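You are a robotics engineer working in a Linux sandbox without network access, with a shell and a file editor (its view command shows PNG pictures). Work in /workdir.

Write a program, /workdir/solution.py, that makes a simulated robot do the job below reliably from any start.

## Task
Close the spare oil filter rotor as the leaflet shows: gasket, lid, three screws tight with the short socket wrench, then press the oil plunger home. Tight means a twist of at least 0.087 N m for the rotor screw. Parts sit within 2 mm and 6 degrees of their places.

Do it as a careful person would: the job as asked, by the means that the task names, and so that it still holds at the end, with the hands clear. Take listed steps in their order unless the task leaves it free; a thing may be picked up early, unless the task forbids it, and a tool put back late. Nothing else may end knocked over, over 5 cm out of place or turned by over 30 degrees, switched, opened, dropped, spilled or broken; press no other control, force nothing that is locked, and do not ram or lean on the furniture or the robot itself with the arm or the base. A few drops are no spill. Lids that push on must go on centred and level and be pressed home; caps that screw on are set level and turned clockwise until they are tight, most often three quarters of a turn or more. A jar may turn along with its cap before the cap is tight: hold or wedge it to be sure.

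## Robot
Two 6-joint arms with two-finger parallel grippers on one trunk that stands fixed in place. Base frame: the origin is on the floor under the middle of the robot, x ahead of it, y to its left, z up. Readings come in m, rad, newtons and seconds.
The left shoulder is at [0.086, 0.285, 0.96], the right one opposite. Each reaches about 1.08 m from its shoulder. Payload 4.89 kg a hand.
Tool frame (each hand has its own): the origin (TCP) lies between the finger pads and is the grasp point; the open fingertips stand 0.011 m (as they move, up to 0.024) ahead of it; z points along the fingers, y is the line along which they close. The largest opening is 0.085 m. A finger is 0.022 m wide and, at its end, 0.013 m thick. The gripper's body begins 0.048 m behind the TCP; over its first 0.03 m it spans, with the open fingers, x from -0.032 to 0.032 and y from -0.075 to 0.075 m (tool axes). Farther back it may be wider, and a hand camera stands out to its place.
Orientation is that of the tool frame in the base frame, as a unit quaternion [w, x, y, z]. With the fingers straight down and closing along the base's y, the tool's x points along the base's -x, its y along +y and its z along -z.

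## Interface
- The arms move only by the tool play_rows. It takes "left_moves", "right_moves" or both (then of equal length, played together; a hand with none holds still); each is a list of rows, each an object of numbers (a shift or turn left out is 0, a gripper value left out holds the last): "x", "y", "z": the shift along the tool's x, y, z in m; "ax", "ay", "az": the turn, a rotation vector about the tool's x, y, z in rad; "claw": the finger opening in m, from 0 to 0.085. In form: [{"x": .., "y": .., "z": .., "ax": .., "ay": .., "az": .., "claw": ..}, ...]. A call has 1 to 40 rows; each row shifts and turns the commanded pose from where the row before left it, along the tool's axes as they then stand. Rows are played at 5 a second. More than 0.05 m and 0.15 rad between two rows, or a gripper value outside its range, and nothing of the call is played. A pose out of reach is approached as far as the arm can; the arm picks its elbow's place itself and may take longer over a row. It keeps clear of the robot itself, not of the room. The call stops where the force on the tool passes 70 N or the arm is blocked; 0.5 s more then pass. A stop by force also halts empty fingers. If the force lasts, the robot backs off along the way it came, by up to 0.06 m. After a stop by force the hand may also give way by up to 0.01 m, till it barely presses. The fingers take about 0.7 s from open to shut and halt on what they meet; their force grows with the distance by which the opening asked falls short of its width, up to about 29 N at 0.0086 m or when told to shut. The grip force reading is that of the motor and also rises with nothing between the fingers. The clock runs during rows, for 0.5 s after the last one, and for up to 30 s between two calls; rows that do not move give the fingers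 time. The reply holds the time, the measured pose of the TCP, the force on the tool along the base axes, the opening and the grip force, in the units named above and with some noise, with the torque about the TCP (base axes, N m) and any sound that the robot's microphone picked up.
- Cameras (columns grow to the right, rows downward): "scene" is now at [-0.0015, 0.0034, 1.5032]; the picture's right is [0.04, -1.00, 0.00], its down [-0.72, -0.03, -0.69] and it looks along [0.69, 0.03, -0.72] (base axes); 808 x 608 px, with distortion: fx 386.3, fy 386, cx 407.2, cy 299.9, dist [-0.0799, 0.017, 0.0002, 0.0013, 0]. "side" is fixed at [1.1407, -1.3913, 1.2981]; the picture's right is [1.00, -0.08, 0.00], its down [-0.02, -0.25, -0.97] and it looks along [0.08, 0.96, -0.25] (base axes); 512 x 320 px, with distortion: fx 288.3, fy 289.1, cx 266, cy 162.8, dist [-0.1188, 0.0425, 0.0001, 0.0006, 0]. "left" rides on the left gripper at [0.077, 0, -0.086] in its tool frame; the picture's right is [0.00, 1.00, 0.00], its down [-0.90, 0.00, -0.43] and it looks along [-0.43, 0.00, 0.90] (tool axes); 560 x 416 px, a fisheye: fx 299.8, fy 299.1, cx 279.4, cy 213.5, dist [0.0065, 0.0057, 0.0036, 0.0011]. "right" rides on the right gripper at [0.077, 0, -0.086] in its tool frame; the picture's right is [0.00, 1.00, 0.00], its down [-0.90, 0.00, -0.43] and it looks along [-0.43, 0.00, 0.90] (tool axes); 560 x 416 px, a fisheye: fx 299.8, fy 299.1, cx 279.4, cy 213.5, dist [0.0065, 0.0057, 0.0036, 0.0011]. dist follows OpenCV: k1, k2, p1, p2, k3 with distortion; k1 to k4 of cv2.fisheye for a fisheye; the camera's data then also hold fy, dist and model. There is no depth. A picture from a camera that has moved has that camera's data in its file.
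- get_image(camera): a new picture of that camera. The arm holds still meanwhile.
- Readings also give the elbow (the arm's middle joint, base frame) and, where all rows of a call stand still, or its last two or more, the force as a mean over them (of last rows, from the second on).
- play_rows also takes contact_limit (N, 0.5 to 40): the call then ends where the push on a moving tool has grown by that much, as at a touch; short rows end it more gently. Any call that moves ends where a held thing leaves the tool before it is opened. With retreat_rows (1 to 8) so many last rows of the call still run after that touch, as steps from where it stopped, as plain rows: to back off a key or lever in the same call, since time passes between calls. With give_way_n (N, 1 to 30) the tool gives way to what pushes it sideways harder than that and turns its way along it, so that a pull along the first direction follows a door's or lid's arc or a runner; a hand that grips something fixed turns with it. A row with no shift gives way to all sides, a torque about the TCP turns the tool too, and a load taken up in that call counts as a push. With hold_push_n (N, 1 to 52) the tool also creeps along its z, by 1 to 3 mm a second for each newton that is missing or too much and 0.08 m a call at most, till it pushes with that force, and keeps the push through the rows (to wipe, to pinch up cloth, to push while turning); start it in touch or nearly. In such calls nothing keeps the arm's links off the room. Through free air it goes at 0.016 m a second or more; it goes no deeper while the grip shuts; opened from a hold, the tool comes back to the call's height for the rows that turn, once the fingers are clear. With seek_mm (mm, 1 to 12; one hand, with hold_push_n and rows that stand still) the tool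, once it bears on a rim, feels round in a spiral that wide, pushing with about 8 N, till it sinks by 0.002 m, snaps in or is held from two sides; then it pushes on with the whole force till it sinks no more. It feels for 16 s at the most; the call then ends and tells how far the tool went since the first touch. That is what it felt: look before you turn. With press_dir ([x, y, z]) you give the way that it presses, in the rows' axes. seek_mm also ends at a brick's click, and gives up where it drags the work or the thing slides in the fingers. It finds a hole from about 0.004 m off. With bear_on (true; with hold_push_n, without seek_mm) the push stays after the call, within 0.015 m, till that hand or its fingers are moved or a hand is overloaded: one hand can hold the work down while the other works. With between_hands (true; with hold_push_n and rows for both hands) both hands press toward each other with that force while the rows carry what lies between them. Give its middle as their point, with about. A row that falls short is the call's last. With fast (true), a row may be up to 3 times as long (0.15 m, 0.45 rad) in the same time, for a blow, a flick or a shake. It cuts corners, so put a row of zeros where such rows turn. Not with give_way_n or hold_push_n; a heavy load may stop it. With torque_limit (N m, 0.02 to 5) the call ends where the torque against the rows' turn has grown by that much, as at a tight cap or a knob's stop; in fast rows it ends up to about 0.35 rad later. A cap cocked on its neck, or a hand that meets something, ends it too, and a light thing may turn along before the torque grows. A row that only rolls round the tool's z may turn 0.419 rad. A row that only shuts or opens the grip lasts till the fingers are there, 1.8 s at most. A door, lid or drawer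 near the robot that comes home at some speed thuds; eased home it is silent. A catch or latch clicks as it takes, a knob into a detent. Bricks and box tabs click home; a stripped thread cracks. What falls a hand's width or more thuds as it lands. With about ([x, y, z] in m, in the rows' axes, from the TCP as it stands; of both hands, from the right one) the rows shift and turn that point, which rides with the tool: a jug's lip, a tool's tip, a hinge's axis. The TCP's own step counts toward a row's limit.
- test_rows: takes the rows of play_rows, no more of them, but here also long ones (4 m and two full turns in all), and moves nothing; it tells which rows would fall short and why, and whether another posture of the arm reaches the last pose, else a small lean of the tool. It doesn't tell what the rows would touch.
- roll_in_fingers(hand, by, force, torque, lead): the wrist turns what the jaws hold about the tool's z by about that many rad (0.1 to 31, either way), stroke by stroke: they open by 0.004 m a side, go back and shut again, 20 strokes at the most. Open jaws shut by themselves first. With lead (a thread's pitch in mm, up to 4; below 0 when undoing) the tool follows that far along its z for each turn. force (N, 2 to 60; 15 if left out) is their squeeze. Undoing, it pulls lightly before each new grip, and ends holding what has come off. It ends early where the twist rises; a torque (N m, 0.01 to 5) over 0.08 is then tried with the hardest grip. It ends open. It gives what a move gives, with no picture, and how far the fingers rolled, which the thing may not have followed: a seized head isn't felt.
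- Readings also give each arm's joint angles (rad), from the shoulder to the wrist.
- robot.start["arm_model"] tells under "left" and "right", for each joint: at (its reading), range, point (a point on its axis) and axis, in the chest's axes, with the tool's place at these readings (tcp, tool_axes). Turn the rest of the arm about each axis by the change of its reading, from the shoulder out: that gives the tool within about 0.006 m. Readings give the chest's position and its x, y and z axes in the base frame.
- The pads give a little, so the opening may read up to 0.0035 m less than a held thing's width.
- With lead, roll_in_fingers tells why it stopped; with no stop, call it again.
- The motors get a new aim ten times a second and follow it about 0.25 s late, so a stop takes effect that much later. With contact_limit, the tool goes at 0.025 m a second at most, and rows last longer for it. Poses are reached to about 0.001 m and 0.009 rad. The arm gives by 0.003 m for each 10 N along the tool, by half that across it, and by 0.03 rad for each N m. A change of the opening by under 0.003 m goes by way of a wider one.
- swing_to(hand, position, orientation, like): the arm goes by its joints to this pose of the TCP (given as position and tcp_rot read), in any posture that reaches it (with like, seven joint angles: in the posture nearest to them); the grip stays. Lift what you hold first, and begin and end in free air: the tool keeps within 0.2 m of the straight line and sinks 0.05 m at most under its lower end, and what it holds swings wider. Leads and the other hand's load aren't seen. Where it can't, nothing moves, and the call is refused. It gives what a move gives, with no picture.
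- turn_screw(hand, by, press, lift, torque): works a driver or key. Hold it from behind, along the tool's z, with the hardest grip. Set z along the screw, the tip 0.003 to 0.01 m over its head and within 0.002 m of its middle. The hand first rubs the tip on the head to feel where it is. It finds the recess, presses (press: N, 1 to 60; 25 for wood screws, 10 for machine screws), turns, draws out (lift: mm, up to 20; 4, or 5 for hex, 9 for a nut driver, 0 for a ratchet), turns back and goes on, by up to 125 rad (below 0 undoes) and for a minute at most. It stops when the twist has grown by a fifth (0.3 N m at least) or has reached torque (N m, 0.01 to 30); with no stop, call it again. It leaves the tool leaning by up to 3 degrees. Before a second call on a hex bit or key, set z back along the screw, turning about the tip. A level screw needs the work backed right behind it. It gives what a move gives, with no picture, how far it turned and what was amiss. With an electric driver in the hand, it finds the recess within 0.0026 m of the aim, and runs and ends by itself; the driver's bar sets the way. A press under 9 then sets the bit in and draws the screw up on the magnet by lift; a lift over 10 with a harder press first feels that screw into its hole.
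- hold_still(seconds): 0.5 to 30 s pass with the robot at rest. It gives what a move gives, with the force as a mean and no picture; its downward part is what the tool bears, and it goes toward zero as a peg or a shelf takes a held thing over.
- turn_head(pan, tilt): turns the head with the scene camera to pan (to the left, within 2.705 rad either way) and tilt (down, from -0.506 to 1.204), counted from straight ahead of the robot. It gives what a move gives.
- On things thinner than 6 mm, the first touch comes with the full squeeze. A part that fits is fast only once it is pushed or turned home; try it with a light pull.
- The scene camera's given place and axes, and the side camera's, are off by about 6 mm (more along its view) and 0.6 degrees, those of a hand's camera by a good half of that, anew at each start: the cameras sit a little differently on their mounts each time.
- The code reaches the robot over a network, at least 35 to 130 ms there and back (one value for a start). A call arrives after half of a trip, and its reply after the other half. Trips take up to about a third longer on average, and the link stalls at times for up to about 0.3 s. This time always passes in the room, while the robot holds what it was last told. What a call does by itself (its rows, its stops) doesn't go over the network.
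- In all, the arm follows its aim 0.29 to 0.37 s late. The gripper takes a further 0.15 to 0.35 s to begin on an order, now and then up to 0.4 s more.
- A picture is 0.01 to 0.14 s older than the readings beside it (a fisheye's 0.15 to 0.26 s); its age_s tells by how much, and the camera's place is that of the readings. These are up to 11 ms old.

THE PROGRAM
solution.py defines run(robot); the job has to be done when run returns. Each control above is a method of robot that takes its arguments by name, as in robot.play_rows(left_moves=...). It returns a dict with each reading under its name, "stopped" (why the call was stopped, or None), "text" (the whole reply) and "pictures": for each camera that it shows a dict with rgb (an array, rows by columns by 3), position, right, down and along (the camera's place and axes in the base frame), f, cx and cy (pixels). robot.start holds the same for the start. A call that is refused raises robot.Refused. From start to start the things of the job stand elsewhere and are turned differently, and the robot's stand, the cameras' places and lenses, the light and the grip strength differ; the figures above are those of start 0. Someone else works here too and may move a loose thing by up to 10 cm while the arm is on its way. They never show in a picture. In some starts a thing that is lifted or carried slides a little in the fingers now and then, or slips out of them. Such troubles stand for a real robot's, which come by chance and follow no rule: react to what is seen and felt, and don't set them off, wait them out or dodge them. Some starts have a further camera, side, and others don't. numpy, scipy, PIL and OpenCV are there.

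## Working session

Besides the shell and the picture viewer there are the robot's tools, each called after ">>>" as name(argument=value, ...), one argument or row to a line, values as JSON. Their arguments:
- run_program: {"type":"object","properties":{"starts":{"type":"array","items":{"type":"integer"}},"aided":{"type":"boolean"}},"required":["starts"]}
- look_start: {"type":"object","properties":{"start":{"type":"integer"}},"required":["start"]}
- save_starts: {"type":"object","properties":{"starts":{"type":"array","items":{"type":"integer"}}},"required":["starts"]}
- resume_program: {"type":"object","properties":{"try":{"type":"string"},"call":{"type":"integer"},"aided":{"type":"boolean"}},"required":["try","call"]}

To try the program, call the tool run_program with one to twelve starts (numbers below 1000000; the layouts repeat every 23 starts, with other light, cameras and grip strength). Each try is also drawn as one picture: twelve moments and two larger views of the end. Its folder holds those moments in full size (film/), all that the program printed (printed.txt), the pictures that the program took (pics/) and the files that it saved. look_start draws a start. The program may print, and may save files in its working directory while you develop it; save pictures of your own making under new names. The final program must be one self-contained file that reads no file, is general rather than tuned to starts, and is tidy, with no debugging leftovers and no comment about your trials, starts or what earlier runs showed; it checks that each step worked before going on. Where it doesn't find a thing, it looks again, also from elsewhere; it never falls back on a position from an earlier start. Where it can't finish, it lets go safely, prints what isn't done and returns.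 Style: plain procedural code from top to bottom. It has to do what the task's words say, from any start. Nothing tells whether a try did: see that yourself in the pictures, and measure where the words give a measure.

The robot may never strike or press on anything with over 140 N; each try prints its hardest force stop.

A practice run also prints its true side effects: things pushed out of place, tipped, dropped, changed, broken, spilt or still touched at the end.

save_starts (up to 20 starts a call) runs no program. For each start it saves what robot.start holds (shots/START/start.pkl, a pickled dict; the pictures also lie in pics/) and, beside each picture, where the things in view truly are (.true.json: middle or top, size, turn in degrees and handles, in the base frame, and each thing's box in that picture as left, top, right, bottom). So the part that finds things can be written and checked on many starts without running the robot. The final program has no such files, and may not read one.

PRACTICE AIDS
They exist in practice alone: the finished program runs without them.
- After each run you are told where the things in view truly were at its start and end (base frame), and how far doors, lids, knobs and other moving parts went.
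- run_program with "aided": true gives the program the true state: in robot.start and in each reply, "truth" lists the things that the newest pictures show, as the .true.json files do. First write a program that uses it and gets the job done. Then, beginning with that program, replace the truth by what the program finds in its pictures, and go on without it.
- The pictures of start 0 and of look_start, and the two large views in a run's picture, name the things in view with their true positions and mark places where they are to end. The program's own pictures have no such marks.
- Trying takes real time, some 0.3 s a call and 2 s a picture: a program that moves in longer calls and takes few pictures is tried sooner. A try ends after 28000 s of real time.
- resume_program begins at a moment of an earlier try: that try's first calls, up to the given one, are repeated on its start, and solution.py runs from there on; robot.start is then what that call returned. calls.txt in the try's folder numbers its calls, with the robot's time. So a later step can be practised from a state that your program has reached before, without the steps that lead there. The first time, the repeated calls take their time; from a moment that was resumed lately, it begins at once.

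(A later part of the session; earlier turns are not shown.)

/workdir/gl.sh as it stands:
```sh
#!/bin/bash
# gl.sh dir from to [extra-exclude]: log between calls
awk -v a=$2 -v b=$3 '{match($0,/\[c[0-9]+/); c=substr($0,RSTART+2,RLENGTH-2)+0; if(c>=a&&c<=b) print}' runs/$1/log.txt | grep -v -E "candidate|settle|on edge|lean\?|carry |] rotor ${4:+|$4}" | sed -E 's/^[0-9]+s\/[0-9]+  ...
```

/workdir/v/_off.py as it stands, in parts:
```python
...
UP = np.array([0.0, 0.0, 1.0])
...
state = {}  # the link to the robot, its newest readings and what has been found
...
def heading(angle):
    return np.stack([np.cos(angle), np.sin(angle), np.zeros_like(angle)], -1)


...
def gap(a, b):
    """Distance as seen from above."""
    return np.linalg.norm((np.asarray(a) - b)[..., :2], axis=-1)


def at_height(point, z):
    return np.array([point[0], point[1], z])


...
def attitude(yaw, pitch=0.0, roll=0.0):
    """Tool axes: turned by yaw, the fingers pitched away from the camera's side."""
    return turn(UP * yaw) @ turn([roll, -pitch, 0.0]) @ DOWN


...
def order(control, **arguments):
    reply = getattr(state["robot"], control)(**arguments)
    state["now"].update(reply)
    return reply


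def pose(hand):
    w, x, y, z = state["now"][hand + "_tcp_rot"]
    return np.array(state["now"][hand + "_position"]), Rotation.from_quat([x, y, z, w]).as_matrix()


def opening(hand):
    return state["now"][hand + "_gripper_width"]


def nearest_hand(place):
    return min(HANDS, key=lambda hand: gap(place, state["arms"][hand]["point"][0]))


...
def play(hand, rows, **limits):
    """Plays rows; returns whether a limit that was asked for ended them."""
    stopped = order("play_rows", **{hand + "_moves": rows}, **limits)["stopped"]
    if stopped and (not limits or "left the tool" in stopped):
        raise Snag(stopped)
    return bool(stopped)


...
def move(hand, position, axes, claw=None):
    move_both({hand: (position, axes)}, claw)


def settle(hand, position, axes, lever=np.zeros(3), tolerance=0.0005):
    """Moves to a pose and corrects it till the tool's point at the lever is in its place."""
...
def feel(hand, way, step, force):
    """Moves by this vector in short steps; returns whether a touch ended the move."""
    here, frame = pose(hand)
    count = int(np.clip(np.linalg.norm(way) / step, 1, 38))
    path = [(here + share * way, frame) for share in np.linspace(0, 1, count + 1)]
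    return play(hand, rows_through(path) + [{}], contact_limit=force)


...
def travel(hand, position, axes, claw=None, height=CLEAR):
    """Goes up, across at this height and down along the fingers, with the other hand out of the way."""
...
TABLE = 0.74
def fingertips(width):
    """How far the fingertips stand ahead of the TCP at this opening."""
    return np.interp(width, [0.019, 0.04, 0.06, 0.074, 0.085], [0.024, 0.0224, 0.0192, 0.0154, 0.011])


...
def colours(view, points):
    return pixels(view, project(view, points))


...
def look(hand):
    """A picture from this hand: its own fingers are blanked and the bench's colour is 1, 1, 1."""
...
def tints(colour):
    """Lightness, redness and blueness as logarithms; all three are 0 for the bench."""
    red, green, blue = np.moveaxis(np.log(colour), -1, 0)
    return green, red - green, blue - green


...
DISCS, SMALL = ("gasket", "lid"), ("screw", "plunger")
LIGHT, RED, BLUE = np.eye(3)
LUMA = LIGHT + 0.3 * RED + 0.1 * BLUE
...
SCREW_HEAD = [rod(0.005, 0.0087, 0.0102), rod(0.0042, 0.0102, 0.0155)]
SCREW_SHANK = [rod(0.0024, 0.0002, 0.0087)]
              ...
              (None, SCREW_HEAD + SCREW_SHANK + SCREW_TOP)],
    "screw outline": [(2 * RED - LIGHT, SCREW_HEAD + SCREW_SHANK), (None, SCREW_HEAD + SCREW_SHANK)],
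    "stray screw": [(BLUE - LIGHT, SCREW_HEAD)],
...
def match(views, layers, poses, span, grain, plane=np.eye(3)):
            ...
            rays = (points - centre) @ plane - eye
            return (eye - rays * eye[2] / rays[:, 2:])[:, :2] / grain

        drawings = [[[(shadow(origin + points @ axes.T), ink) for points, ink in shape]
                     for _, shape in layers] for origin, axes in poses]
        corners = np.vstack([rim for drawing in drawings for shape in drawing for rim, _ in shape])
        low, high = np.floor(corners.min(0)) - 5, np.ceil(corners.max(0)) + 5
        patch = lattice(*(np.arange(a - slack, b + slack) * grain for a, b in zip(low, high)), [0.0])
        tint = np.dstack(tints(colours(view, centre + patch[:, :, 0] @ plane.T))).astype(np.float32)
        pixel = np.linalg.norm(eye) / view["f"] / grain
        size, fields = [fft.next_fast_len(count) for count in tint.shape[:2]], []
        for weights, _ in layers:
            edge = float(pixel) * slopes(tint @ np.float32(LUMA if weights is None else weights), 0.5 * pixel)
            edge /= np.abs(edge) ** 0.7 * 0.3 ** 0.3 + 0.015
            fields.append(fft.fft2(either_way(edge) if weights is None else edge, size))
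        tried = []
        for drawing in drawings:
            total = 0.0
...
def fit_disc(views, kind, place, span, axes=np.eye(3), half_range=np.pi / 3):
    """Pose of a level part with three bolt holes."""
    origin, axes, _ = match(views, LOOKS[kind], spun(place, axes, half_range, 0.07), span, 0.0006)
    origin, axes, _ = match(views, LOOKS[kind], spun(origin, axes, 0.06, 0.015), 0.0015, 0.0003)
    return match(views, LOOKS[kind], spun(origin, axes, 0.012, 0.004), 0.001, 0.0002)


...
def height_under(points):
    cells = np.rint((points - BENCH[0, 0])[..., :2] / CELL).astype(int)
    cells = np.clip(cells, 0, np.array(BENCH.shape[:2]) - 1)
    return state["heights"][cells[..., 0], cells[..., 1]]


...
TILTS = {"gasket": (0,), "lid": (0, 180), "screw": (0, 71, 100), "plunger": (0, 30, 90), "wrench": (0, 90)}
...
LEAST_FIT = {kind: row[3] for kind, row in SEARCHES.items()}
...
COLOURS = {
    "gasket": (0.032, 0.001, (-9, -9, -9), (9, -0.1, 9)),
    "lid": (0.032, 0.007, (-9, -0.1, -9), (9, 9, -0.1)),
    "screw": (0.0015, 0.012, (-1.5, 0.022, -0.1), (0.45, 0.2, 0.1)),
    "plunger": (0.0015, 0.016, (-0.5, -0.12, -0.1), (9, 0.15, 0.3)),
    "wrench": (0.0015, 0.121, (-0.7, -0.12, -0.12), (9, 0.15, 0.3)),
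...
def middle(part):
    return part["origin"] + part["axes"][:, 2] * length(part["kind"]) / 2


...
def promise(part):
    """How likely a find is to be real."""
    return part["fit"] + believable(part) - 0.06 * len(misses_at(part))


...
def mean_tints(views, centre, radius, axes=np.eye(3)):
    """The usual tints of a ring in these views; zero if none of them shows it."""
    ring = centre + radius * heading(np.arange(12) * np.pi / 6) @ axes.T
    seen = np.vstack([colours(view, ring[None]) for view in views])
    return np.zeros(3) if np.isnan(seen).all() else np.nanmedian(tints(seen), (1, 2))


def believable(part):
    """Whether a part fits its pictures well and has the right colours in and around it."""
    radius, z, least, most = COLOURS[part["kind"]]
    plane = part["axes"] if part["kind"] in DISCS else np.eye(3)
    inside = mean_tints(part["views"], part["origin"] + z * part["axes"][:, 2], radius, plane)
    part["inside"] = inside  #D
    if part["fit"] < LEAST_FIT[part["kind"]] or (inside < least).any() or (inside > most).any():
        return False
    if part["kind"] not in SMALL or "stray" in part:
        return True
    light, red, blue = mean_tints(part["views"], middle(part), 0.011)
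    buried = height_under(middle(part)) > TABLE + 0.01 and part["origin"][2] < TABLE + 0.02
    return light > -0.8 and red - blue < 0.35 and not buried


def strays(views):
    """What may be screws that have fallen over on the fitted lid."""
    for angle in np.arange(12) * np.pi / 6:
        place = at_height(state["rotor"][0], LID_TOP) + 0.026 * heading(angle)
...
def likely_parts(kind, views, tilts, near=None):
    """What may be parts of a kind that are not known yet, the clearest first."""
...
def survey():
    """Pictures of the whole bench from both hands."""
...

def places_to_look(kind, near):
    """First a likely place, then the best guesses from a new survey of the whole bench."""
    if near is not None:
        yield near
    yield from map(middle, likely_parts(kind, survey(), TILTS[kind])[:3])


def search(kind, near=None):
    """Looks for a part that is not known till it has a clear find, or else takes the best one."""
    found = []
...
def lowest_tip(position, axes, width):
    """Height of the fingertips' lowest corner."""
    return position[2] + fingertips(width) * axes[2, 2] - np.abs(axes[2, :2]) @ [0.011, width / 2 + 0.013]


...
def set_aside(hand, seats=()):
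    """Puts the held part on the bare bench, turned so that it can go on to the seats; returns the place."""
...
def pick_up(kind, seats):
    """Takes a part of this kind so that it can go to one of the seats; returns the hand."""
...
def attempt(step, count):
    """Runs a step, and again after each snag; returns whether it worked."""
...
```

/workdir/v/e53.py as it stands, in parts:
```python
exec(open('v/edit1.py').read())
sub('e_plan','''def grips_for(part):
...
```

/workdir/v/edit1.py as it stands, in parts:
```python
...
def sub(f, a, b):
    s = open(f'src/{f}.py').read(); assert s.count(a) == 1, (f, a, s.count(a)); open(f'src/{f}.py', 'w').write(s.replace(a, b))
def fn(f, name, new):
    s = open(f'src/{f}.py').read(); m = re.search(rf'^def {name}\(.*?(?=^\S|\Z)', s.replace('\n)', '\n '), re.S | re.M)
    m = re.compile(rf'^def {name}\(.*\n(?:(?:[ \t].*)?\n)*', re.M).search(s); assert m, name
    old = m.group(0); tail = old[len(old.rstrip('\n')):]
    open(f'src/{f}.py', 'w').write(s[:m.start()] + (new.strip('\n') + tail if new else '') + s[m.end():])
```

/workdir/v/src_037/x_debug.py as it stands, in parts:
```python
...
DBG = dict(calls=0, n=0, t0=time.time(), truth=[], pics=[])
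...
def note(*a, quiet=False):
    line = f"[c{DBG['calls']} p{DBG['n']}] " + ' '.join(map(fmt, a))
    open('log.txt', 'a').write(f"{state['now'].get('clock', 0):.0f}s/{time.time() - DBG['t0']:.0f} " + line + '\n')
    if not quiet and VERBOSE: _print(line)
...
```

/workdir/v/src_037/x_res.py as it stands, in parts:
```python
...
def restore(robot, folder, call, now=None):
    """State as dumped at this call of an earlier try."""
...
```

```bash
cd /workdir; cat > v/e54.py <<'E'
exec(open('v/edit1.py').read())
sub('c_match','LIGHT, RED, BLUE = np.eye(3)','LIGHT, RED, BLUE, CONTRAST = np.eye(4)')
sub('c_match','''    "screw outline": [(2 * RED - LIGHT, SCREW_HEAD + SCREW_SHANK),''','''    "screw outline": [(2 * RED + CONTRAST, SCREW_HEAD + SCREW_SHANK),''')
sub('c_match','''        tint = np.dstack(tints(colours(view, centre + patch[:, :, 0] @ plane.T))).astype(np.float32)
''','''        light, red, blue = tints(colours(view, centre + patch[:, :, 0] @ plane.T))
        usual = np.nanmedian(light) if np.isfinite(light).any() else 0.0
        tint = np.dstack([light, red, blue, np.abs(light - usual)]).astype(np.float32)
''')
fn('d_find','believable','''
def believable(part):
    """Whether a part fits its pictures well and has the right colours in and around it."""
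    kind, origin, axes = part["kind"], part["origin"], part["axes"]
    radius, z, least, most = COLOURS[kind]
    inside = mean_tints(part["views"], origin + z * axes[:, 2], radius, axes if kind in DISCS else np.eye(3))
    part["inside"] = inside  #D
    plain_screw = kind == "screw" and part["fit"] > 0.5
    if part["fit"] < LEAST_FIT[kind] or not (plain_screw or (least < inside).all() and (inside < most).all()):
        return False
    if kind not in SMALL or "stray" in part:
        return True
    light, red, blue = mean_tints(part["views"], middle(part), 0.011)
    ground = height_under(middle(part))
    if gap(origin, state["rotor"][0]) < 0.08 and ground > TABLE:
        return kind != "screw" or inside[0] < -0.45  # the plate's bolts are paler than a screw
    return light > -0.8 and red - blue < 0.35 and (ground < TABLE + 0.01 or origin[2] > TABLE + 0.02)
''')
fn('d_find','places_to_look','''
def places_to_look(kind, near):
    """First a likely place, then the best guesses from a new survey, then all round the rotor's drum."""
    if near is not None:
        yield near
    yield from map(middle, likely_parts(kind, survey(), TILTS[kind])[:3])
    if kind in SMALL:
        yield from state["rotor"][0] + 0.1 * heading(np.arange(5) * 2 * np.pi / 5 + np.pi)
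''')
E
python3 v/e54.py; cat src/x_res.py src/x_e4.py; ./gl.sh 037_start45 100 175 | cut -c1-130; grep -h "shut gasket" runs/03[57]*/log.txt | sed -E 's/.*shut gasket //' | tr '\n' ' '; ls runs/037_start45/state*
```

```text
def entries(path):
    out = []
    with open(path, 'rb') as f:
        while True:
            try: out.append(pickle.load(f))
            except EOFError: return out
class Replay:
    def get_image(self, camera):
        v = self.v; p, R = v['pose']; q = Rotation.from_matrix(R).as_quat(); h = v['hand']
        return {'pictures': {h: dict(v['pic'], rgb=cv2.imdecode(v['pic']['png'], 1))}, h + '_position': p, h + '_tcp_rot': [q[3], *q[:3]], h + '_gripper_width': v['opening']}
def restore(robot, folder, call, now=None):
    """State as dumped at this call of an earlier try."""
    import zlib, glob
    global order
    state.update(pickle.loads(zlib.decompress(open(glob.glob(f'/workdir/runs/{folder}/state_{call:04d}_*.z')[0], 'rb').read())))
    E = entries(f'/workdir/runs/{folder}/pics.pkl'); keep, order = order, _order
    state.update(robot=Replay(), now={})
    for p in state['parts']:
        views = []
        for i in p['views']:
            if i < len(E): state['robot'].v = E[i]; views.append(dict(_look(E[i]['hand']), index=i))
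        p['views'] = views
    order = keep; DBG['calls'] = now or call; DBG['base'] = 10000
    state.update(robot=robot, now=dict(robot.start)); state['now'].setdefault('chest position', state['chest'])
def go_on(first, last=None, count=5):
    names = [s.__name__ for s, _ in STEPS]
    for step, words in STEPS[names.index(first):names.index(last) + 1 if last else None]:
        if not attempt(step, count): print('Not done:', words); break
    attempt(clear_away, 3)
def run(robot):
    try: experiment(robot)
    except Quit as q: note('QUIT', str(q)); print('QUIT', q)
    except Exception: note('CRASH', traceback.format_exc()); print(traceback.format_exc()[-400:])
    note('end'); print(sum('SNAG' in l for l in open('log.txt')), 'snags')
def experiment(robot):
    restore(robot, '032_start56', 173)
    go_on('tighten_screws')
[c107 p29] search gasket [0.7133,-0.024,0.766] [-0.28,0.75,0.6] 0.3663 False
[c107 p29] check gasket found [-1.1,-1.52,2.58] tilt 52 yaw 8.0 -162.1 [0.712,-0.025,0.769]
[c107 p29] plan gasket left set aside room 8.6 tool [-0.45,0.89,-0.0] [-0.12,-0.06,-0.99]
[c110 p30] still_there gasket [0.29,-2.2] 0.2
[c110 p30] check gasket before [-1.16,-1.0,2.58] tilt 52 yaw 8.0 -164.4 [0.712,-0.025,0.769]
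[c115 p30] shut gasket 72.9 [-0.59,0.19,-0.55]
[c115 p30] plan gasket left set aside room 26.8 tool [-0.45,0.89,-0.0] [-0.12,-0.06,-0.99]
[c115 p30] plan gasket left set aside room 25.8 tool [-0.84,0.55,-0.0] [-0.08,-0.12,-0.99]
[c115 p30] plan gasket left set aside room 13.0 tool [-0.98,0.21,-0.0] [0.01,0.07,-1.0]
[c115 p30] plan gasket right set aside room 31.0 tool [-0.89,-0.45,-0.0] [0.06,-0.12,-0.99]
[c115 p30] plan gasket right set aside room 25.1 tool [-0.78,-0.62,-0.0] [-0.17,0.21,-0.96]
[c115 p30] plan gasket right set aside room 31.3 tool [-0.37,-0.93,-0.0] [-0.25,0.1,-0.96]
[c115 p30] plan gasket left set aside room 17.8 tool [-0.45,0.89,0.0] [0.12,0.06,-0.99]
[c115 p30] plan gasket left set aside room 28.8 tool [-0.74,0.67,0.0] [-0.05,-0.05,-1.0]
[c115 p30] plan gasket left set aside room 23.8 tool [-0.93,0.37,0.0] [-0.1,-0.25,-0.96]
[c115 p30] plan gasket right set aside room 21.3 tool [-0.89,-0.45,0.0] [-0.06,0.12,-0.99]
[c115 p30] plan gasket right set aside room 27.8 tool [-0.78,-0.62,0.0] [0.17,-0.21,-0.96]
[c115 p30] plan gasket right set aside room 16.5 tool [-0.37,-0.93,0.0] [0.25,-0.1,-0.96]
[c121 p30] set aside gasket [0.7706,0.0459,0.7695]
[c130 p33] search gasket [0.784,0.0451,0.74] [0.0,0.0,1.0] 0.5737 False
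[c130 p33] check gasket found [-1.0,-1.1,0.25] tilt 0 yaw 64.0 33.8 [0.783,0.044,0.741]
[c130 p33] plan gasket left fit room 14.5 tool [-0.98,0.19,0.0] [0.0,0.0,-1.0]
[c133 p34] still_there gasket [-3.23,4.8] 0.01
[c133 p34] check gasket before [-26.0,15.9,0.25] tilt 0 yaw 64.0 33.8 [0.758,0.061,0.741]
[c143 p37] search gasket [0.7583,0.062,0.74] [0.0,0.0,1.0] 0.5649 False
[c143 p37] check gasket found [-0.32,-0.99,0.25] tilt 0 yaw 64.0 34.3 [0.758,0.061,0.741]
[c143 p37] plan gasket left fit room 13.6 tool [-1.0,-0.08,0.0] [0.0,0.0,-1.0]
[c146 p38] still_there gasket [-0.43,-0.45] 0.55
[c146 p38] check gasket before [-0.02,-0.63,0.25] tilt 0 yaw 64.0 34.0 [0.758,0.061,0.741]
[c150 p38] shut gasket 69.5 [-0.17,-0.24,-2.8]
[c161 p41] search gasket [0.7585,0.062,0.74] [0.0,0.0,1.0] 0.5737 False
[c161 p41] check gasket found [-0.47,-1.03,0.25] tilt 0 yaw 64.0 33.8 [0.758,0.061,0.741]
[c161 p41] plan gasket right fit room 18.6 tool [-0.83,-0.56,0.0] [0.0,0.0,-1.0]
[c164 p42] still_there gasket [0.03,-0.07] 0.54
[c164 p42] check gasket before [-0.39,-1.04,0.25] tilt 0 yaw 64.0 34.1 [0.758,0.061,0.741]
[c171 p42] shut gasket 69.1 [-0.05,-0.31,-2.4]
74.3 [0.11,0.12,-0.3] 73.7 [0.54,0.56,0.0] 74.0 [0.33,0.07,0.2] 74.0 [-0.09,-0.06,0.1] 74.0 [0.47,-0.19,-0.3] 74.1 [0.56,-0.46,-0.0] 74.2 [0.64,-0.32,-0.7] 68.7 [0.31,-0.08,-0.1] 72.6 [0.18,-0.2,-1.0] 74.2 [0.04,-0.25,-0.0] 73.9 [-0.73,0.77,-0.4] 73.8 [0.2,-0.72,-0.5] 73.9 [0.07,-0.44,0.2] 73.8 [0.38,0.4,-0.6] 74.1 [0.03,-0.64,0.3] 14.4 [-0.25,-0.38,-2.24] 70.0 [-0.25,-0.07,-2.8] 70.0 [-0.5,0.28,-2.5] 69.5 [-0.56,-1.3,-2.4] 70.0 [-0.12,0.32,-2.5] 69.8 [0.64,-0.64,-2.6] 70.5 [-0.27,0.96,-2.3] 69.8 [-0.67,-0.63,-2.0] 69.8 [-0.92,0.96,-2.4] 70.2 [-0.77,-0.76,-2.5] 69.6 [-0.56,-1.4,-2.21] 69.1 [-1.06,0.11,-2.59] 69.2 [-0.11,0.78,-2.9] 71.8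 [-0.58,-0.37,-2.2] 74.1 [-0.35,0.05,-0.6] 74.0 [-0.54,0.44,0.2] 72.8 [0.5,0.2,-0.4] 74.0 [0.27,-0.08,-0.2] 72.8 [-0.53,0.16,0.3] 72.9 [-0.59,0.19,-0.55] 69.5 [-0.17,-0.24,-2.8] 69.1 [-0.05,-0.31,-2.4] 69.5 [-0.02,-0.08,-2.8] 69.0 [-0.75,0.45,-2.6] 70.1 [0.24,-0.76,-2.8] 69.6 [-0.38,-0.21,-3.0] 69.1 [0.13,0.59,-2.9] 15.0 [0.42,0.3,-2.14] 69.4 [-0.42,-0.43,-2.5] 69.6 [0.17,0.28,-2.8] 69.5 [-0.61,0.19,-2.1] 70.1 [-0.15,0.04,-2.5] 69.3 [0.09,-0.49,-2.9] 70.0 [-0.01,0.37,-2.2] 69.8 [-0.02,-0.14,-2.7] 69.6 [0.37,-0.43,-2.6] 74.2 [-0.15,-0.52,-0.7] 74.1 [-0.33,-0.14,-0.4] 74.0 [0.15,0.2,0.2] 72.9 [0.36,0.59,0.19] 72.7 [0.03,0.11,-0.29] 74.2 [-0.45,0.31,-0.3] 72.8 [0.12,0.2,-0.01] 73.8 [-0.17,-0.77,-0.14] 69.6 [-0.66,-0.23,-2.5] 69.6 [-0.32,0.03,-2.7] 70.6 [-0.37,-0.43,-2.5] 13.7 [-0.3,0.49,-2.14] 12.2 [0.16,0.41,-2.04] 69.6 [-0.07,-0.18,-2.3] 70.0 [-0.42,0.16,-2.7] 70.2 [-0.05,-0.39,-2.4] 15.9 [-0.22,0.57,-1.63] 14.6 [-0.04,-0.17,-2.24] 69.5 [-0.12,0.25,-2.5] 69.1 [0.23,0.99,-2.8] 69.4 [-0.58,-0.55,-2.29] 12.2 [-0.27,0.01,-2.34] 15.1 [-0.14,-0.16,-1.94] 69.5 [0.14,0.3,-2.8] 70.1 [-0.67,1.0,-2.7] 70.2 [-0.46,-0.54,-2.4] 73.9 [-0.43,0.42,-0.4] 73.8 [0.05,-0.13,-0.3] 74.1 [-0.4,-0.04,-0.2] 73.6 [0.05,-0.09,-0.47] 73.8 [-0.59,0.58,-0.09] 74.3 [0.1,-0.1,-0.2] 73.6 [0.1,-0.34,-0.1] 74.1 [0.41,-0.18,-0.2] 18.7 [-0.15,0.05,-0.74] 73.7 [0.88,-0.11,0.46] runs/037_start45/state_0000_study_bench.z
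runs/037_start45/state_0049_fit_gasket.z
runs/037_start45/state_0069_fit_gasket.z
runs/037_start45/state_0098_fit_gasket.z
runs/037_start45/state_0382_fit_gasket.z
runs/037_start45/state_0866_fit_gasket.z
```

```bash
cd /workdir; cat > src/x_e7.py <<'E'
def experiment(robot):
    restore(robot, '037_start45', 98, 146); hand = 'left'; state['held'] = {}
    c = np.array([0.7583, 0.062, 0.74])
    def truth():
        return [(t['centre'], t['tilt']) for t in DBG['truth'] if t['name'] == 'rotor gasket']
    F = lambda: np.array(state['now'][hand + '_wrist_force'])
    for name, band, pitch, push, wide, claw in (('a', 0, 0, 0, 0.079, 0.0725), ('b', 0, 0, 3, 0.079, 0.072), ('c', 0, 0, 10, 0.079, 0.071), ('d', 0, 0.35, 3, 0.079, 0.072),
                                  ('e', 1, 0, 3, 0.026, 0.018), ('f', 1, 0, 15, 0.026, 0.0), ('g', 1, 0.35, 5, 0.026, 0.016), ('h', 0, 0, 25, 0.079, 0.06), ('i', 0, 0.35, 12, 0.079, 0.066)):
        R = attitude(0.08)
        move(hand, at_height(c, 0.80), R, claw=0.085)
        c, _, fit = fit_disc([look(hand)], 'gasket', c, 0.012); note('gasket', c, fit, truth())
        R = attitude(0.08, pitch); width = 0.0195 if band else 0.074
        p = c + R[:, 1] * 0.02725 * band - R[:, 2] * fingertips(width)
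        p = p + UP * (TABLE - lowest_tip(p, R, wide))
        if pitch: p = p + R[:, 0] * 0.009 * np.sign(R[2, 0])  * np.array([1, 1, 0])
        move(hand, p + 0.012 * UP, R, claw=wide); settle(hand, p + 0.003 * UP, R)
        feel(hand, -0.006 * UP, 0.0005, 2.0); order('hold_still', seconds=1.0)
        note(name, 'touch', (lowest_tip(*pose(hand), opening(hand)) - TABLE) * 1e3, opening(hand) * 1e3, F())
        if push:
            play(hand, [{}] * 6, hold_push_n=push); note(name, 'pushed', (lowest_tip(*pose(hand), opening(hand)) - TABLE) * 1e3, F())
            play(hand, [{'claw': claw}] + [{}] * 6, hold_push_n=push)
        else:
            settle(hand, pose(hand)[0] + UP * (TABLE - 0.0001 - lowest_tip(*pose(hand), 0.074)), R, tolerance=0.0002); play(hand, [{'claw': claw}])
        note(name, 'shut', (lowest_tip(*pose(hand), opening(hand)) - TABLE) * 1e3, opening(hand) * 1e3, F(), state['now'][hand + '_grasp_force'])
        here, R = pose(hand)
        try: move(hand, here + 0.012 * UP, R)
        except Snag as s: note('snag', str(s)[:80])
        look(hand); note(name, 'lifted', opening(hand) * 1e3, str(truth()))
        try: move(hand, here + 0.001 * UP, R)
        except Snag as s: note('snag', str(s)[:80])
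        play(hand, [{'claw': wide}]); move(hand, here + 0.03 * UP, R)
E
./build.sh dev src/x_res.py src/x_e7.py; sed -n '144,148p' runs/037_start45/calls.txt | cut -c1-120
```

```text
1999 solution.py
144 259.2 s play_rows
145 261.0 s play_rows
146 261.0 s get_image
147 262.4 s play_rows
148 265.6 s play_rows
```

>>> resume_program(
  try="037_start45",
  call=146,
  aided=true,
)

```text
start 45: the program ran to its end; ended at 442 s after 128 calls; force stops 0; side effects: none; picture: runs/038_start45/film.png
truly, at the start (base frame, m): rotor gasket middle [0.675, 0.08, 0.753], turned -65.0 degrees; rotor lid middle [0.795, 0.156, 0.752], turned -167.0 degrees; rotor screw middle [0.623, -0.083, 0.748], turned 29.0 degrees; rotor screw middle [0.752, -0.209, 0.748], turned -142.0 degrees; rotor screw middle [0.769, -0.382, 0.748], turned -166.0 degrees; oil plunger middle [0.647, -0.359, 0.751], turned 21.0 degrees; short socket wrench middle [0.8, -0.28, 0.807], turned 0.0 degrees; clogged air filter middle [0.79, -0.505, 0.775], turned -90.0 degrees; wing nut middle [0.735, -0.67, 0.851], turned -90.0 degrees; air cleaner cover middle [0.735, -0.67, 0.814], turned -90.0 degrees
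truly, at the end (base frame, m): rotor gasket middle [0.693, -0.017, 0.748], turned -1.0 degrees; rotor lid middle [0.731, 0.198, 0.752], turned -163.0 degrees; rotor screw middle [0.623, -0.083, 0.748], turned 29.0 degrees; rotor screw middle [0.752, -0.209, 0.748], turned -142.0 degrees; rotor screw middle [0.769, -0.382, 0.748], turned -166.0 degrees; oil plunger middle [0.647, -0.359, 0.751], turned 21.0 degrees; short socket wrench middle [0.8, -0.28, 0.807], turned 0.0 degrees; oil filter leaflet middle [0.976, -0.08, 0.873], turned -90.0 degrees; clogged air filter middle [0.79, -0.505, 0.775], turned -90.0 degrees; wing nut middle [0.735, -0.67, 0.851], turned -90.0 degrees; air cleaner cover middle [0.735, -0.67, 0.814], turned -90.0 degrees
0 snags
```

```bash
cd /workdir; ./gl.sh 038_start45 0 999 "stop"
```

```text
[c148 p1] gasket [0.7472,0.0747,0.74] 0.0309 [([0.693, -0.017, 0.748], 12)]
[c153 p1] a touch -0.1274 79.4 [-0.2,-0.3,1.0]
[c155 p1] a shut -0.2505 72.9 [-0.2,-0.6,0.6] 0.0
[c157 p2] a lifted 72.9 [([0.693, -0.017, 0.748], 12)]
[c162 p3] gasket [0.7394,0.0807,0.74] 0.0362 [([0.693, -0.017, 0.748], 12)]
[c167 p3] b touch -0.2048 79.4 [0.3,0.5,0.8]
[c168 p3] b pushed -0.3164 [-1.0,0.3,2.8]
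[c169 p3] b shut -0.6777 72.8 [-1.1,0.1,5.1] 0.7
[c171 p4] b lifted 72.6 [([0.693, -0.017, 0.748], 12)]
[c176 p5] gasket [0.7416,0.0801,0.74] 0.0391 [([0.693, -0.017, 0.748], 12)]
[c181 p5] c touch -0.2896 79.1 [-0.9,-0.1,0.0]
[c182 p5] c pushed -0.14 [-3.2,2.0,11.0]
[c183 p5] c shut -0.3957 71.9 [-0.7,0.5,9.2] 5.9
[c185 p6] c lifted 70.4 [([0.693, -0.017, 0.748], 12)]
[c190 p7] gasket [0.7416,0.0933,0.74] 0.0356 [([0.693, -0.017, 0.748], 12)]
[c196 p7] d touch 0.0556 79.0 [-0.1,-0.5,-0.1]
[c197 p7] d pushed 0.1866 [-0.5,1.0,2.9]
[c198 p7] d shut -0.4493 72.6 [0.7,0.4,2.5] 0.8
[c200 p8] d lifted 72.1 [([0.693, -0.017, 0.748], 12)]
[c205 p9] gasket [0.7415,0.09,0.74] 0.0403 [([0.693, -0.017, 0.748], 12)]
[c210 p9] e touch 0.4525 26.5 [0.1,-0.1,1.0]
[c211 p9] e pushed 0.3253 [-1.1,0.0,2.5]
[c212 p9] e shut 0.1953 17.5 [-0.2,-0.4,2.7] 0.3
[c214 p10] e lifted 17.5 [([0.693, -0.017, 0.748], 12)]
[c219 p11] gasket [0.7409,0.0923,0.74] 0.0398 [([0.693, -0.017, 0.748], 12)]
[c224 p11] f touch 0.3634 26.3 [-0.1,-0.1,0.1]
[c225 p11] f pushed 0.2283 [-4.3,2.6,14.0]
[c226 p11] f shut -0.223 0.0 [-2.4,-1.4,13.4] 27.4
[c228 p12] f lifted 0.0 [([0.693, -0.017, 0.748], 12)]
[c233 p13] gasket [0.7416,0.0924,0.74] 0.0374 [([0.693, -0.017, 0.748], 12)]
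[c239 p13] g touch 0.345 26.0 [-0.8,0.6,-0.1]
[c240 p13] g pushed 0.245 [-1.1,0.6,3.7]
[c241 p13] g shut 0.1788 15.9 [-1.1,1.2,4.8] 0.0
[c243 p14] g lifted 15.9 [([0.693, -0.017, 0.748], 12)]
[c248 p15] gasket [0.7412,0.0944,0.74] 0.0402 [([0.693, -0.017, 0.748], 12)]
[c253 p15] h touch -0.126 79.2 [-0.1,-0.2,0.6]
[c254 p15] h pushed -0.3352 [-8.5,2.2,28.0]
[c255 p15] h shut -0.4635 62.9 [-1.2,-0.1,26.1] 13.8
[c257 p16] h lifted 59.6 [([0.693, -0.017, 0.748], 12)]
[c262 p17] gasket [0.7404,0.1031,0.74] 0.0393 [([0.693, -0.017, 0.748], 12)]
[c267 p17] i touch -0.1593 78.9 [-0.4,-0.4,-0.1]
[c268 p17] i pushed -0.4497 [-5.7,1.4,10.7]
[c269 p17] i shut -0.1847 64.1 [0.4,-0.1,12.5] 4.6
[c271 p18] i lifted 65.9 [([0.693, -0.017, 0.748], 12)]
[c274 p18] end
```

```bash
cd /workdir; python3 - <<'E'
s=open('src/x_e7.py').read()
s=s.replace("    c = np.array([0.7583, 0.062, 0.74])\n","""    state['parts'] = [p for p in state['parts'] if p['kind'] != 'gasket']; state['last seen']['gasket'] = np.array([0.693, -0.017, 0.748])
    hand = pick_up('gasket', []); spot = set_aside(hand); c = search('gasket', spot)['origin']
    travel(hand, at_height(c, 0.80), attitude(0.08), claw=0.085)
""")
open('src/x_e7.py','w').write(s)
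E
./build.sh dev src/x_res.py src/x_e7.py
```

```text
2001 solution.py
```

>>> resume_program(
  try="037_start45",
  call=146,
  aided=true,
)

```text
start 45: the program ran to its end; ended at 305 s after 18 calls; force stops 0; side effects: none; picture: runs/039_start45/film.png
truly, at the start (base frame, m): rotor gasket middle [0.675, 0.08, 0.753], turned -65.0 degrees; rotor lid middle [0.795, 0.156, 0.752], turned -167.0 degrees; rotor screw middle [0.623, -0.083, 0.748], turned 29.0 degrees; rotor screw middle [0.752, -0.209, 0.748], turned -142.0 degrees; rotor screw middle [0.769, -0.382, 0.748], turned -166.0 degrees; oil plunger middle [0.647, -0.359, 0.751], turned 21.0 degrees; short socket wrench middle [0.8, -0.28, 0.807], turned 0.0 degrees; clogged air filter middle [0.79, -0.505, 0.775], turned -90.0 degrees; wing nut middle [0.735, -0.67, 0.851], turned -90.0 degrees; air cleaner cover middle [0.735, -0.67, 0.814], turned -90.0 degrees
truly, at the end (base frame, m): rotor gasket middle [0.689, -0.009, 0.748], turned -8.0 degrees; rotor lid middle [0.731, 0.198, 0.752], turned -163.0 degrees; rotor screw middle [0.623, -0.083, 0.748], turned 29.0 degrees; rotor screw middle [0.752, -0.209, 0.748], turned -142.0 degrees; rotor screw middle [0.769, -0.382, 0.748], turned -166.0 degrees; oil plunger middle [0.647, -0.359, 0.751], turned 21.0 degrees; oil filter leaflet middle [0.976, -0.08, 0.873], turned -90.0 degrees; short socket wrench middle [0.8, -0.28, 0.807], turned 0.0 degrees; clogged air filter middle [0.79, -0.505, 0.775], turned -90.0 degrees; wing nut middle [0.735, -0.67, 0.851], turned -90.0 degrees; air cleaner cover middle [0.735, -0.67, 0.814], turned -90.0 degrees
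se(hand), height))
    ~~~~^^^^^^^^^^^^^^^^^^^^^^^^^^^^^^^^^^^^^^^^^^
  File "solution.py", line 190, in move
    move_both({hand: (position, axes)}, claw)
    ~~~~~~~~~^^^^^^^^^^^^^^^^^^^^^^^^^^^^^^^^
  File "solution.py", line 186, in move_both
    raise Snag(reply["stopped"])
<run_path>.Snag: stopped in row 3 (left hand): the held thing left the tool; the commanded pose is now the measured one

0 snags
```

```bash
cd /workdir; ./gl.sh 039_start45 0 999 "stop|plan"
```

```text
[c156 p3] search gasket [0.6938,-0.0165,0.7469] [0.04,0.21,0.98] 0.4776 False
[c156 p3] check gasket found [-0.8,-0.7,0.35] tilt 12 yaw -1.0 88.7 [0.693,-0.017,0.748]
[c159 p4] still_there gasket [-0.42,-0.31] 0.5
[c159 p4] check gasket before [-0.66,-0.52,0.35] tilt 12 yaw -1.0 88.7 [0.693,-0.017,0.748]
[c163 p4] shut gasket 72.8 [0.13,-0.65,0.12]
[c164 p4] CRASH Traceback (most recent call last):
  File "solution.py", line 1965, in run
    try: experiment(robot)
         ~~~~~~~~~~^^^^^^^
  File "solution.py", line 1972, in experiment
    hand = pick_up('gasket', []); spot = set_aside(hand); c = search('gasket', spot)['origin']
                                         ~~~~~~~~~^^^^^^
  File "solution.py", line 1421, in set_aside
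    origin, _ = carry(hand, [group for _, group in sorted(options, key=lambda option: -option[0])], 0.02)
                ~~~~~^^^^^^^^^^^^^^^^^^^^^^^^^^^^^^^^^^^^^^^^^^^^^^^^^^^^^^^^^^^^^^^^^^^^^^^^^^^^^^^^^^^^
  File "solution.py", line 1390, in carry
    travel(hand, *goal, height=carrying_height(hand, goal))
    ~~~~~~^^^^^^^^^^^^^^^^^^^^^^^^^^^^^^^^^^^^^^^^^^^^^^^^^
  File "solution.py", line 235, in travel
    withdraw(each, level)
    ~~~~~~~~^^^^^^^^^^^^^
  File "solution.py", line 215, in withdraw
    move(hand, *raised(hand, *pose(hand), height))
    ~~~~^^^^^^^^^^^^^^^^^^^^^^^^^^^^^^^^^^^^^^^^^^
  File "solution.py", line 190, in move
    move_both({hand: (position, axes)}, claw)
    ~~~~~~~~~^^^^^^^^^^^^^^^^^^^^^^^^^^^^^^^^
  File "solution.py", line 186, in move_both

[c164 p4] end
```

```bash
cd /workdir; python3 - <<'E'
s=open('src/x_e7.py').read()
s=s.replace("    hand = pick_up('gasket', []); spot = set_aside(hand); c = search('gasket', spot)['origin']\n","""    def prep(): set_aside(pick_up('gasket', []))
    attempt(prep, 6); c = search('gasket', state['last seen']['gasket'])['origin']; hand = nearest_hand(c)
""")
open('src/x_e7.py','w').write(s)
E
./build.sh dev src/x_res.py src/x_e7.py
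```

```text
2002 solution.py
```

>>> resume_program(
  try="037_start45",
  call=146,
  aided=true,
)

```text
start 45: the program ran to its end; ended at 379 s after 61 calls; force stops 0; side effects: of gasket is still touched; picture: runs/040_start45/film.png
truly, at the start (base frame, m): rotor gasket middle [0.675, 0.08, 0.753], turned -65.0 degrees; rotor lid middle [0.795, 0.156, 0.752], turned -167.0 degrees; rotor screw middle [0.623, -0.083, 0.748], turned 29.0 degrees; rotor screw middle [0.752, -0.209, 0.748], turned -142.0 degrees; rotor screw middle [0.769, -0.382, 0.748], turned -166.0 degrees; oil plunger middle [0.647, -0.359, 0.751], turned 21.0 degrees; short socket wrench middle [0.8, -0.28, 0.807], turned 0.0 degrees; clogged air filter middle [0.79, -0.505, 0.775], turned -90.0 degrees; wing nut middle [0.735, -0.67, 0.851], turned -90.0 degrees; air cleaner cover middle [0.735, -0.67, 0.814], turned -90.0 degrees
truly, at the end (base frame, m): rotor gasket middle [0.77, 0.047, 0.741], turned -91.0 degrees; rotor lid middle [0.731, 0.198, 0.752], turned -163.0 degrees; rotor screw middle [0.623, -0.083, 0.748], turned 29.0 degrees; rotor screw middle [0.752, -0.209, 0.748], turned -142.0 degrees; rotor screw middle [0.769, -0.382, 0.748], turned -166.0 degrees; oil plunger middle [0.647, -0.359, 0.751], turned 21.0 degrees; oil filter leaflet middle [0.976, -0.08, 0.873], turned -90.0 degrees; short socket wrench middle [0.8, -0.28, 0.807], turned 0.0 degrees; clogged air filter middle [0.79, -0.505, 0.775], turned -90.0 degrees; wing nut middle [0.735, -0.67, 0.851], turned -90.0 degrees; air cleaner cover middle [0.735, -0.67, 0.814], turned -90.0 degrees
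experiment(robot)
         ~~~~~~~~~~^^^^^^^
  File "solution.py", line 1992, in experiment
    play(hand, [{'claw': claw}] + [{}] * 6, hold_push_n=push)
    ~~~~^^^^^^^^^^^^^^^^^^^^^^^^^^^^^^^^^^^^^^^^^^^^^^^^^^^^^
  File "solution.py", line 172, in play
    raise Snag(stopped)
<run_path>.Snag: stopped in row 7 (left hand): the held thing left the tool; the commanded pose is now the measured one

0 snags
```

```bash
cd /workdir; ./gl.sh 040_start45 0 999 "stop|plan|touch|pushed"
```

```text
[c156 p3] search gasket [0.6938,-0.0165,0.7469] [0.02,0.23,0.97] 0.4757 False
[c156 p3] check gasket found [-0.82,-0.63,0.35] tilt 12 yaw -1.0 88.4 [0.693,-0.017,0.748]
[c159 p4] still_there gasket [-1.09,0.1] 0.5
[c159 p4] check gasket before [-0.19,-0.68,0.35] tilt 12 yaw -1.0 88.7 [0.693,-0.017,0.748]
[c164 p4] shut gasket 72.8 [-0.09,-0.05,0.12]
[c168 p5] in hand gasket [-0.19,-1.28,-0.03] -0.9167 0.386
[c168 p5] check gasket in hand [0.27,-0.03,0.75] tilt 6 yaw -91.0 -1.3 [0.769,0.046,0.761]
[c171 p5] set aside gasket [0.77,0.046,0.74]
[c171 p5] done prep
[c180 p8] search gasket [0.7704,0.047,0.74] [0.0,0.0,1.0] 0.5824 False
[c180 p8] check gasket found [-0.38,-1.01,0.25] tilt 0 yaw -91.0 -0.5 [0.77,0.046,0.741]
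[c184 p9] gasket [0.7707,0.0467,0.74] 0.5893 [([0.77, 0.046, 0.741], 0)]
[c192 p9] a shut -0.3901 73.3 [0.3,-0.1,0.1] 0.5
[c194 p10] a lifted 73.3 [([0.77, 0.046, 0.741], 0)]
[c199 p11] gasket [0.7705,0.0462,0.74] 0.6007 [([0.77, 0.046, 0.741], 0)]
[c207 p11] CRASH Traceback (most recent call last):
  File "solution.py", line 1965, in run
    try: experiment(robot)
         ~~~~~~~~~~^^^^^^^
  File "solution.py", line 1992, in experiment
    play(hand, [{'claw': claw}] + [{}] * 6, hold_push_n=push)
    ~~~~^^^^^^^^^^^^^^^^^^^^^^^^^^^^^^^^^^^^^^^^^^^^^^^^^^^^^
  File "solution.py", line 172, in play

[c207 p11] end
```

```bash
cd /workdir; python3 - <<'E'
s=open('src/x_e7.py').read()
s=s.replace("""            play(hand, [{'claw': claw}] + [{}] * 6, hold_push_n=push)
""","""            try: play(hand, [{'claw': claw}] + [{}] * 6, hold_push_n=push)
            except Snag as s: note('snag', str(s)[:80])
""")
s=s.replace("(('a', 0, 0, 0, 0.079, 0.0725), ('b', 0, 0, 3, 0.079, 0.072), ('c', 0, 0, 10, 0.079, 0.071),","(('a', 0, 0, 0, 0.079, 0.0712), ('b', 0, 0, 3, 0.079, 0.0705), ('c', 0, 0, 10, 0.079, 0.071), ('j', 1, 0, 0, 0.026, 0.017), ('k', 1, 0, 8, 0.026, 0.0165),")
s=s.replace("lowest_tip(*pose(hand), 0.074)), R, tolerance=0.0002); play(hand, [{'claw': claw}])","lowest_tip(*pose(hand), width)), R, tolerance=0.0002); order('play_rows', **{hand + '_moves': [{'claw': claw}]})")
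s=s.replace("        play(hand, [{'claw': wide}]); move(hand, here + 0.03 * UP, R)","        order('play_rows', **{hand + '_moves': [{'claw': wide}]}); move(hand, here + 0.03 * UP, R)")
open('src/x_e7.py','w').write(s)
E
./build.sh dev src/x_res.py src/x_e7.py;  ./gl.sh 040_start45 199 999 | head -5
```

```text
2003 solution.py
[c199 p11] gasket [0.7705,0.0462,0.74] 0.6007 [([0.77, 0.046, 0.741], 0)]
[c204 p11] stop row 10 (left hand): touch
[c205 p11] b touch -0.2474 79.0 [0.4,-0.9,0.7]
[c206 p11] b pushed -0.2519 [-0.1,0.7,2.7]
[c207 p11] stop row 7 (left hand): the held thing left the tool
```

>>> resume_program(
  try="037_start45",
  call=146,
  aided=true,
)

```text
start 45: the program ran to its end; ended at 625 s after 221 calls; force stops 0; side effects: none; picture: runs/041_start45/film.png
truly, at the start (base frame, m): rotor gasket middle [0.675, 0.08, 0.753], turned -65.0 degrees; rotor lid middle [0.795, 0.156, 0.752], turned -167.0 degrees; rotor screw middle [0.623, -0.083, 0.748], turned 29.0 degrees; rotor screw middle [0.752, -0.209, 0.748], turned -142.0 degrees; rotor screw middle [0.769, -0.382, 0.748], turned -166.0 degrees; oil plunger middle [0.647, -0.359, 0.751], turned 21.0 degrees; short socket wrench middle [0.8, -0.28, 0.807], turned 0.0 degrees; clogged air filter middle [0.79, -0.505, 0.775], turned -90.0 degrees; wing nut middle [0.735, -0.67, 0.851], turned -90.0 degrees; air cleaner cover middle [0.735, -0.67, 0.814], turned -90.0 degrees
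truly, at the end (base frame, m): rotor gasket middle [0.771, 0.047, 0.741], turned -97.0 degrees; rotor lid middle [0.731, 0.198, 0.752], turned -163.0 degrees; rotor screw middle [0.623, -0.083, 0.748], turned 29.0 degrees; rotor screw middle [0.752, -0.209, 0.748], turned -142.0 degrees; rotor screw middle [0.769, -0.382, 0.748], turned -166.0 degrees; oil plunger middle [0.647, -0.359, 0.751], turned 21.0 degrees; oil filter leaflet middle [0.976, -0.08, 0.873], turned -90.0 degrees; short socket wrench middle [0.8, -0.28, 0.807], turned 0.0 degrees; clogged air filter middle [0.79, -0.505, 0.775], turned -90.0 degrees; wing nut middle [0.735, -0.67, 0.851], turned -90.0 degrees; air cleaner cover middle [0.735, -0.67, 0.814], turned -90.0 degrees
1 snags
```

```bash
cd /workdir; ./gl.sh 041_start45 0 999 "stop|plan|touch|pushed|check"
```

```text
[c156 p3] search gasket [0.6937,-0.0166,0.7469] [0.02,0.23,0.97] 0.4722 False
[c159 p4] still_there gasket [0.02,-0.24] 0.5
[c164 p4] shut gasket 72.9 [0.21,0.19,-0.41]
[c180 p7] search gasket [0.6902,-0.0158,0.7469] [-0.02,0.21,0.98] 0.4873 False
[c183 p8] still_there gasket [-0.26,-0.44] 0.5
[c187 p8] shut gasket 72.8 [0.24,-0.02,-0.01]
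[c191 p9] in hand gasket [-0.92,-0.17,-0.19] -0.9167 0.487
[c194 p9] set aside gasket [0.77,0.046,0.74]
[c194 p9] done prep
[c203 p12] search gasket [0.7701,0.0459,0.74] [0.0,0.0,1.0] 0.5813 False
[c207 p13] gasket [0.7699,0.0455,0.74] 0.5979 [([0.77, 0.045, 0.741], 0)]
[c219 p13] a shut 2.0972 71.3 [-1.5,-0.2,0.3] 0.0
[c221 p14] a lifted 71.3 [([0.77, 0.04, 0.741], 0)]
[c226 p15] gasket [0.7707,0.0409,0.74] 0.5902 [([0.77, 0.04, 0.741], 0)]
[c232 p15] b shut -0.1702 73.1 [-0.2,0.4,2.7] 11.0
[c234 p16] b lifted 73.1 [([0.77, 0.041, 0.752], 0)]
[c239 p17] gasket [0.7712,0.0414,0.74] 0.583 [([0.771, 0.041, 0.741], 0)]
[c247 p17] c shut -0.243 73.2 [-5.0,-0.1,8.9] 8.6
[c249 p18] c lifted 73.2 [([0.77, 0.041, 0.748], 0)]
[c254 p19] gasket [0.7714,0.0416,0.74] 0.5924 [([0.771, 0.041, 0.741], 0)]
[c261 p19] j shut 0.4355 17.6 [0.1,-0.1,1.6] 0.3
[c263 p20] j lifted 17.6 [([0.771, 0.041, 0.741], 0)]
[c268 p21] gasket [0.7718,0.0409,0.74] 0.5761 [([0.771, 0.041, 0.741], 0)]
[c275 p21] k shut 0.4447 17.2 [-0.5,0.3,8.2] 3.6
[c277 p22] k lifted 16.2 [([0.771, 0.04, 0.741], 0)]
[c282 p23] gasket [0.7718,0.0403,0.74] 0.5869 [([0.771, 0.04, 0.741], 0)]
[c291 p23] d shut -0.4798 72.8 [-1.7,-1.3,3.5] 1.6
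[c293 p24] d lifted 72.8 [([0.771, 0.04, 0.751], 0)]
[c298 p25] gasket [0.7722,0.0415,0.74] 0.5947 [([0.772, 0.041, 0.741], 0)]
[c305 p25] e shut 0.1293 18.5 [0.4,-1.6,2.3] 0.2
[c307 p26] e lifted 18.5 [([0.772, 0.042, 0.741], 0)]
[c312 p27] gasket [0.7725,0.043,0.74] 0.5896 [([0.772, 0.042, 0.741], 0)]
[c318 p27] f shut 0.9063 0.0 [-3.9,1.4,16.4] 29.3
[c320 p28] f lifted 0.0 [([0.769, 0.04, 0.741], 0)]
[c325 p29] gasket [0.77,0.0403,0.74] 0.601 [([0.77, 0.04, 0.741], 0)]
[c333 p29] g shut 0.1691 15.6 [-1.0,0.9,3.8] 0.0
[c335 p30] g lifted 15.6 [([0.769, 0.04, 0.741], 0)]
[c340 p31] gasket [0.7702,0.0407,0.74] 0.5979 [([0.769, 0.04, 0.741], 0)]
[c346 p31] h shut 0.9438 62.4 [-1.6,-3.9,31.3] 17.6
[c348 p32] h lifted 61.8 [([0.769, 0.047, 0.741], 0)]
[c353 p33] gasket [0.7705,0.047,0.74] 0.5938 [([0.77, 0.046, 0.741], 0)]
[c362 p33] i shut -0.2044 72.2 [-3.3,-1.2,12.9] 22.3
[c364 p34] i lifted 72.2 [([0.771, 0.047, 0.746], 0)]
[c367 p34] end
```

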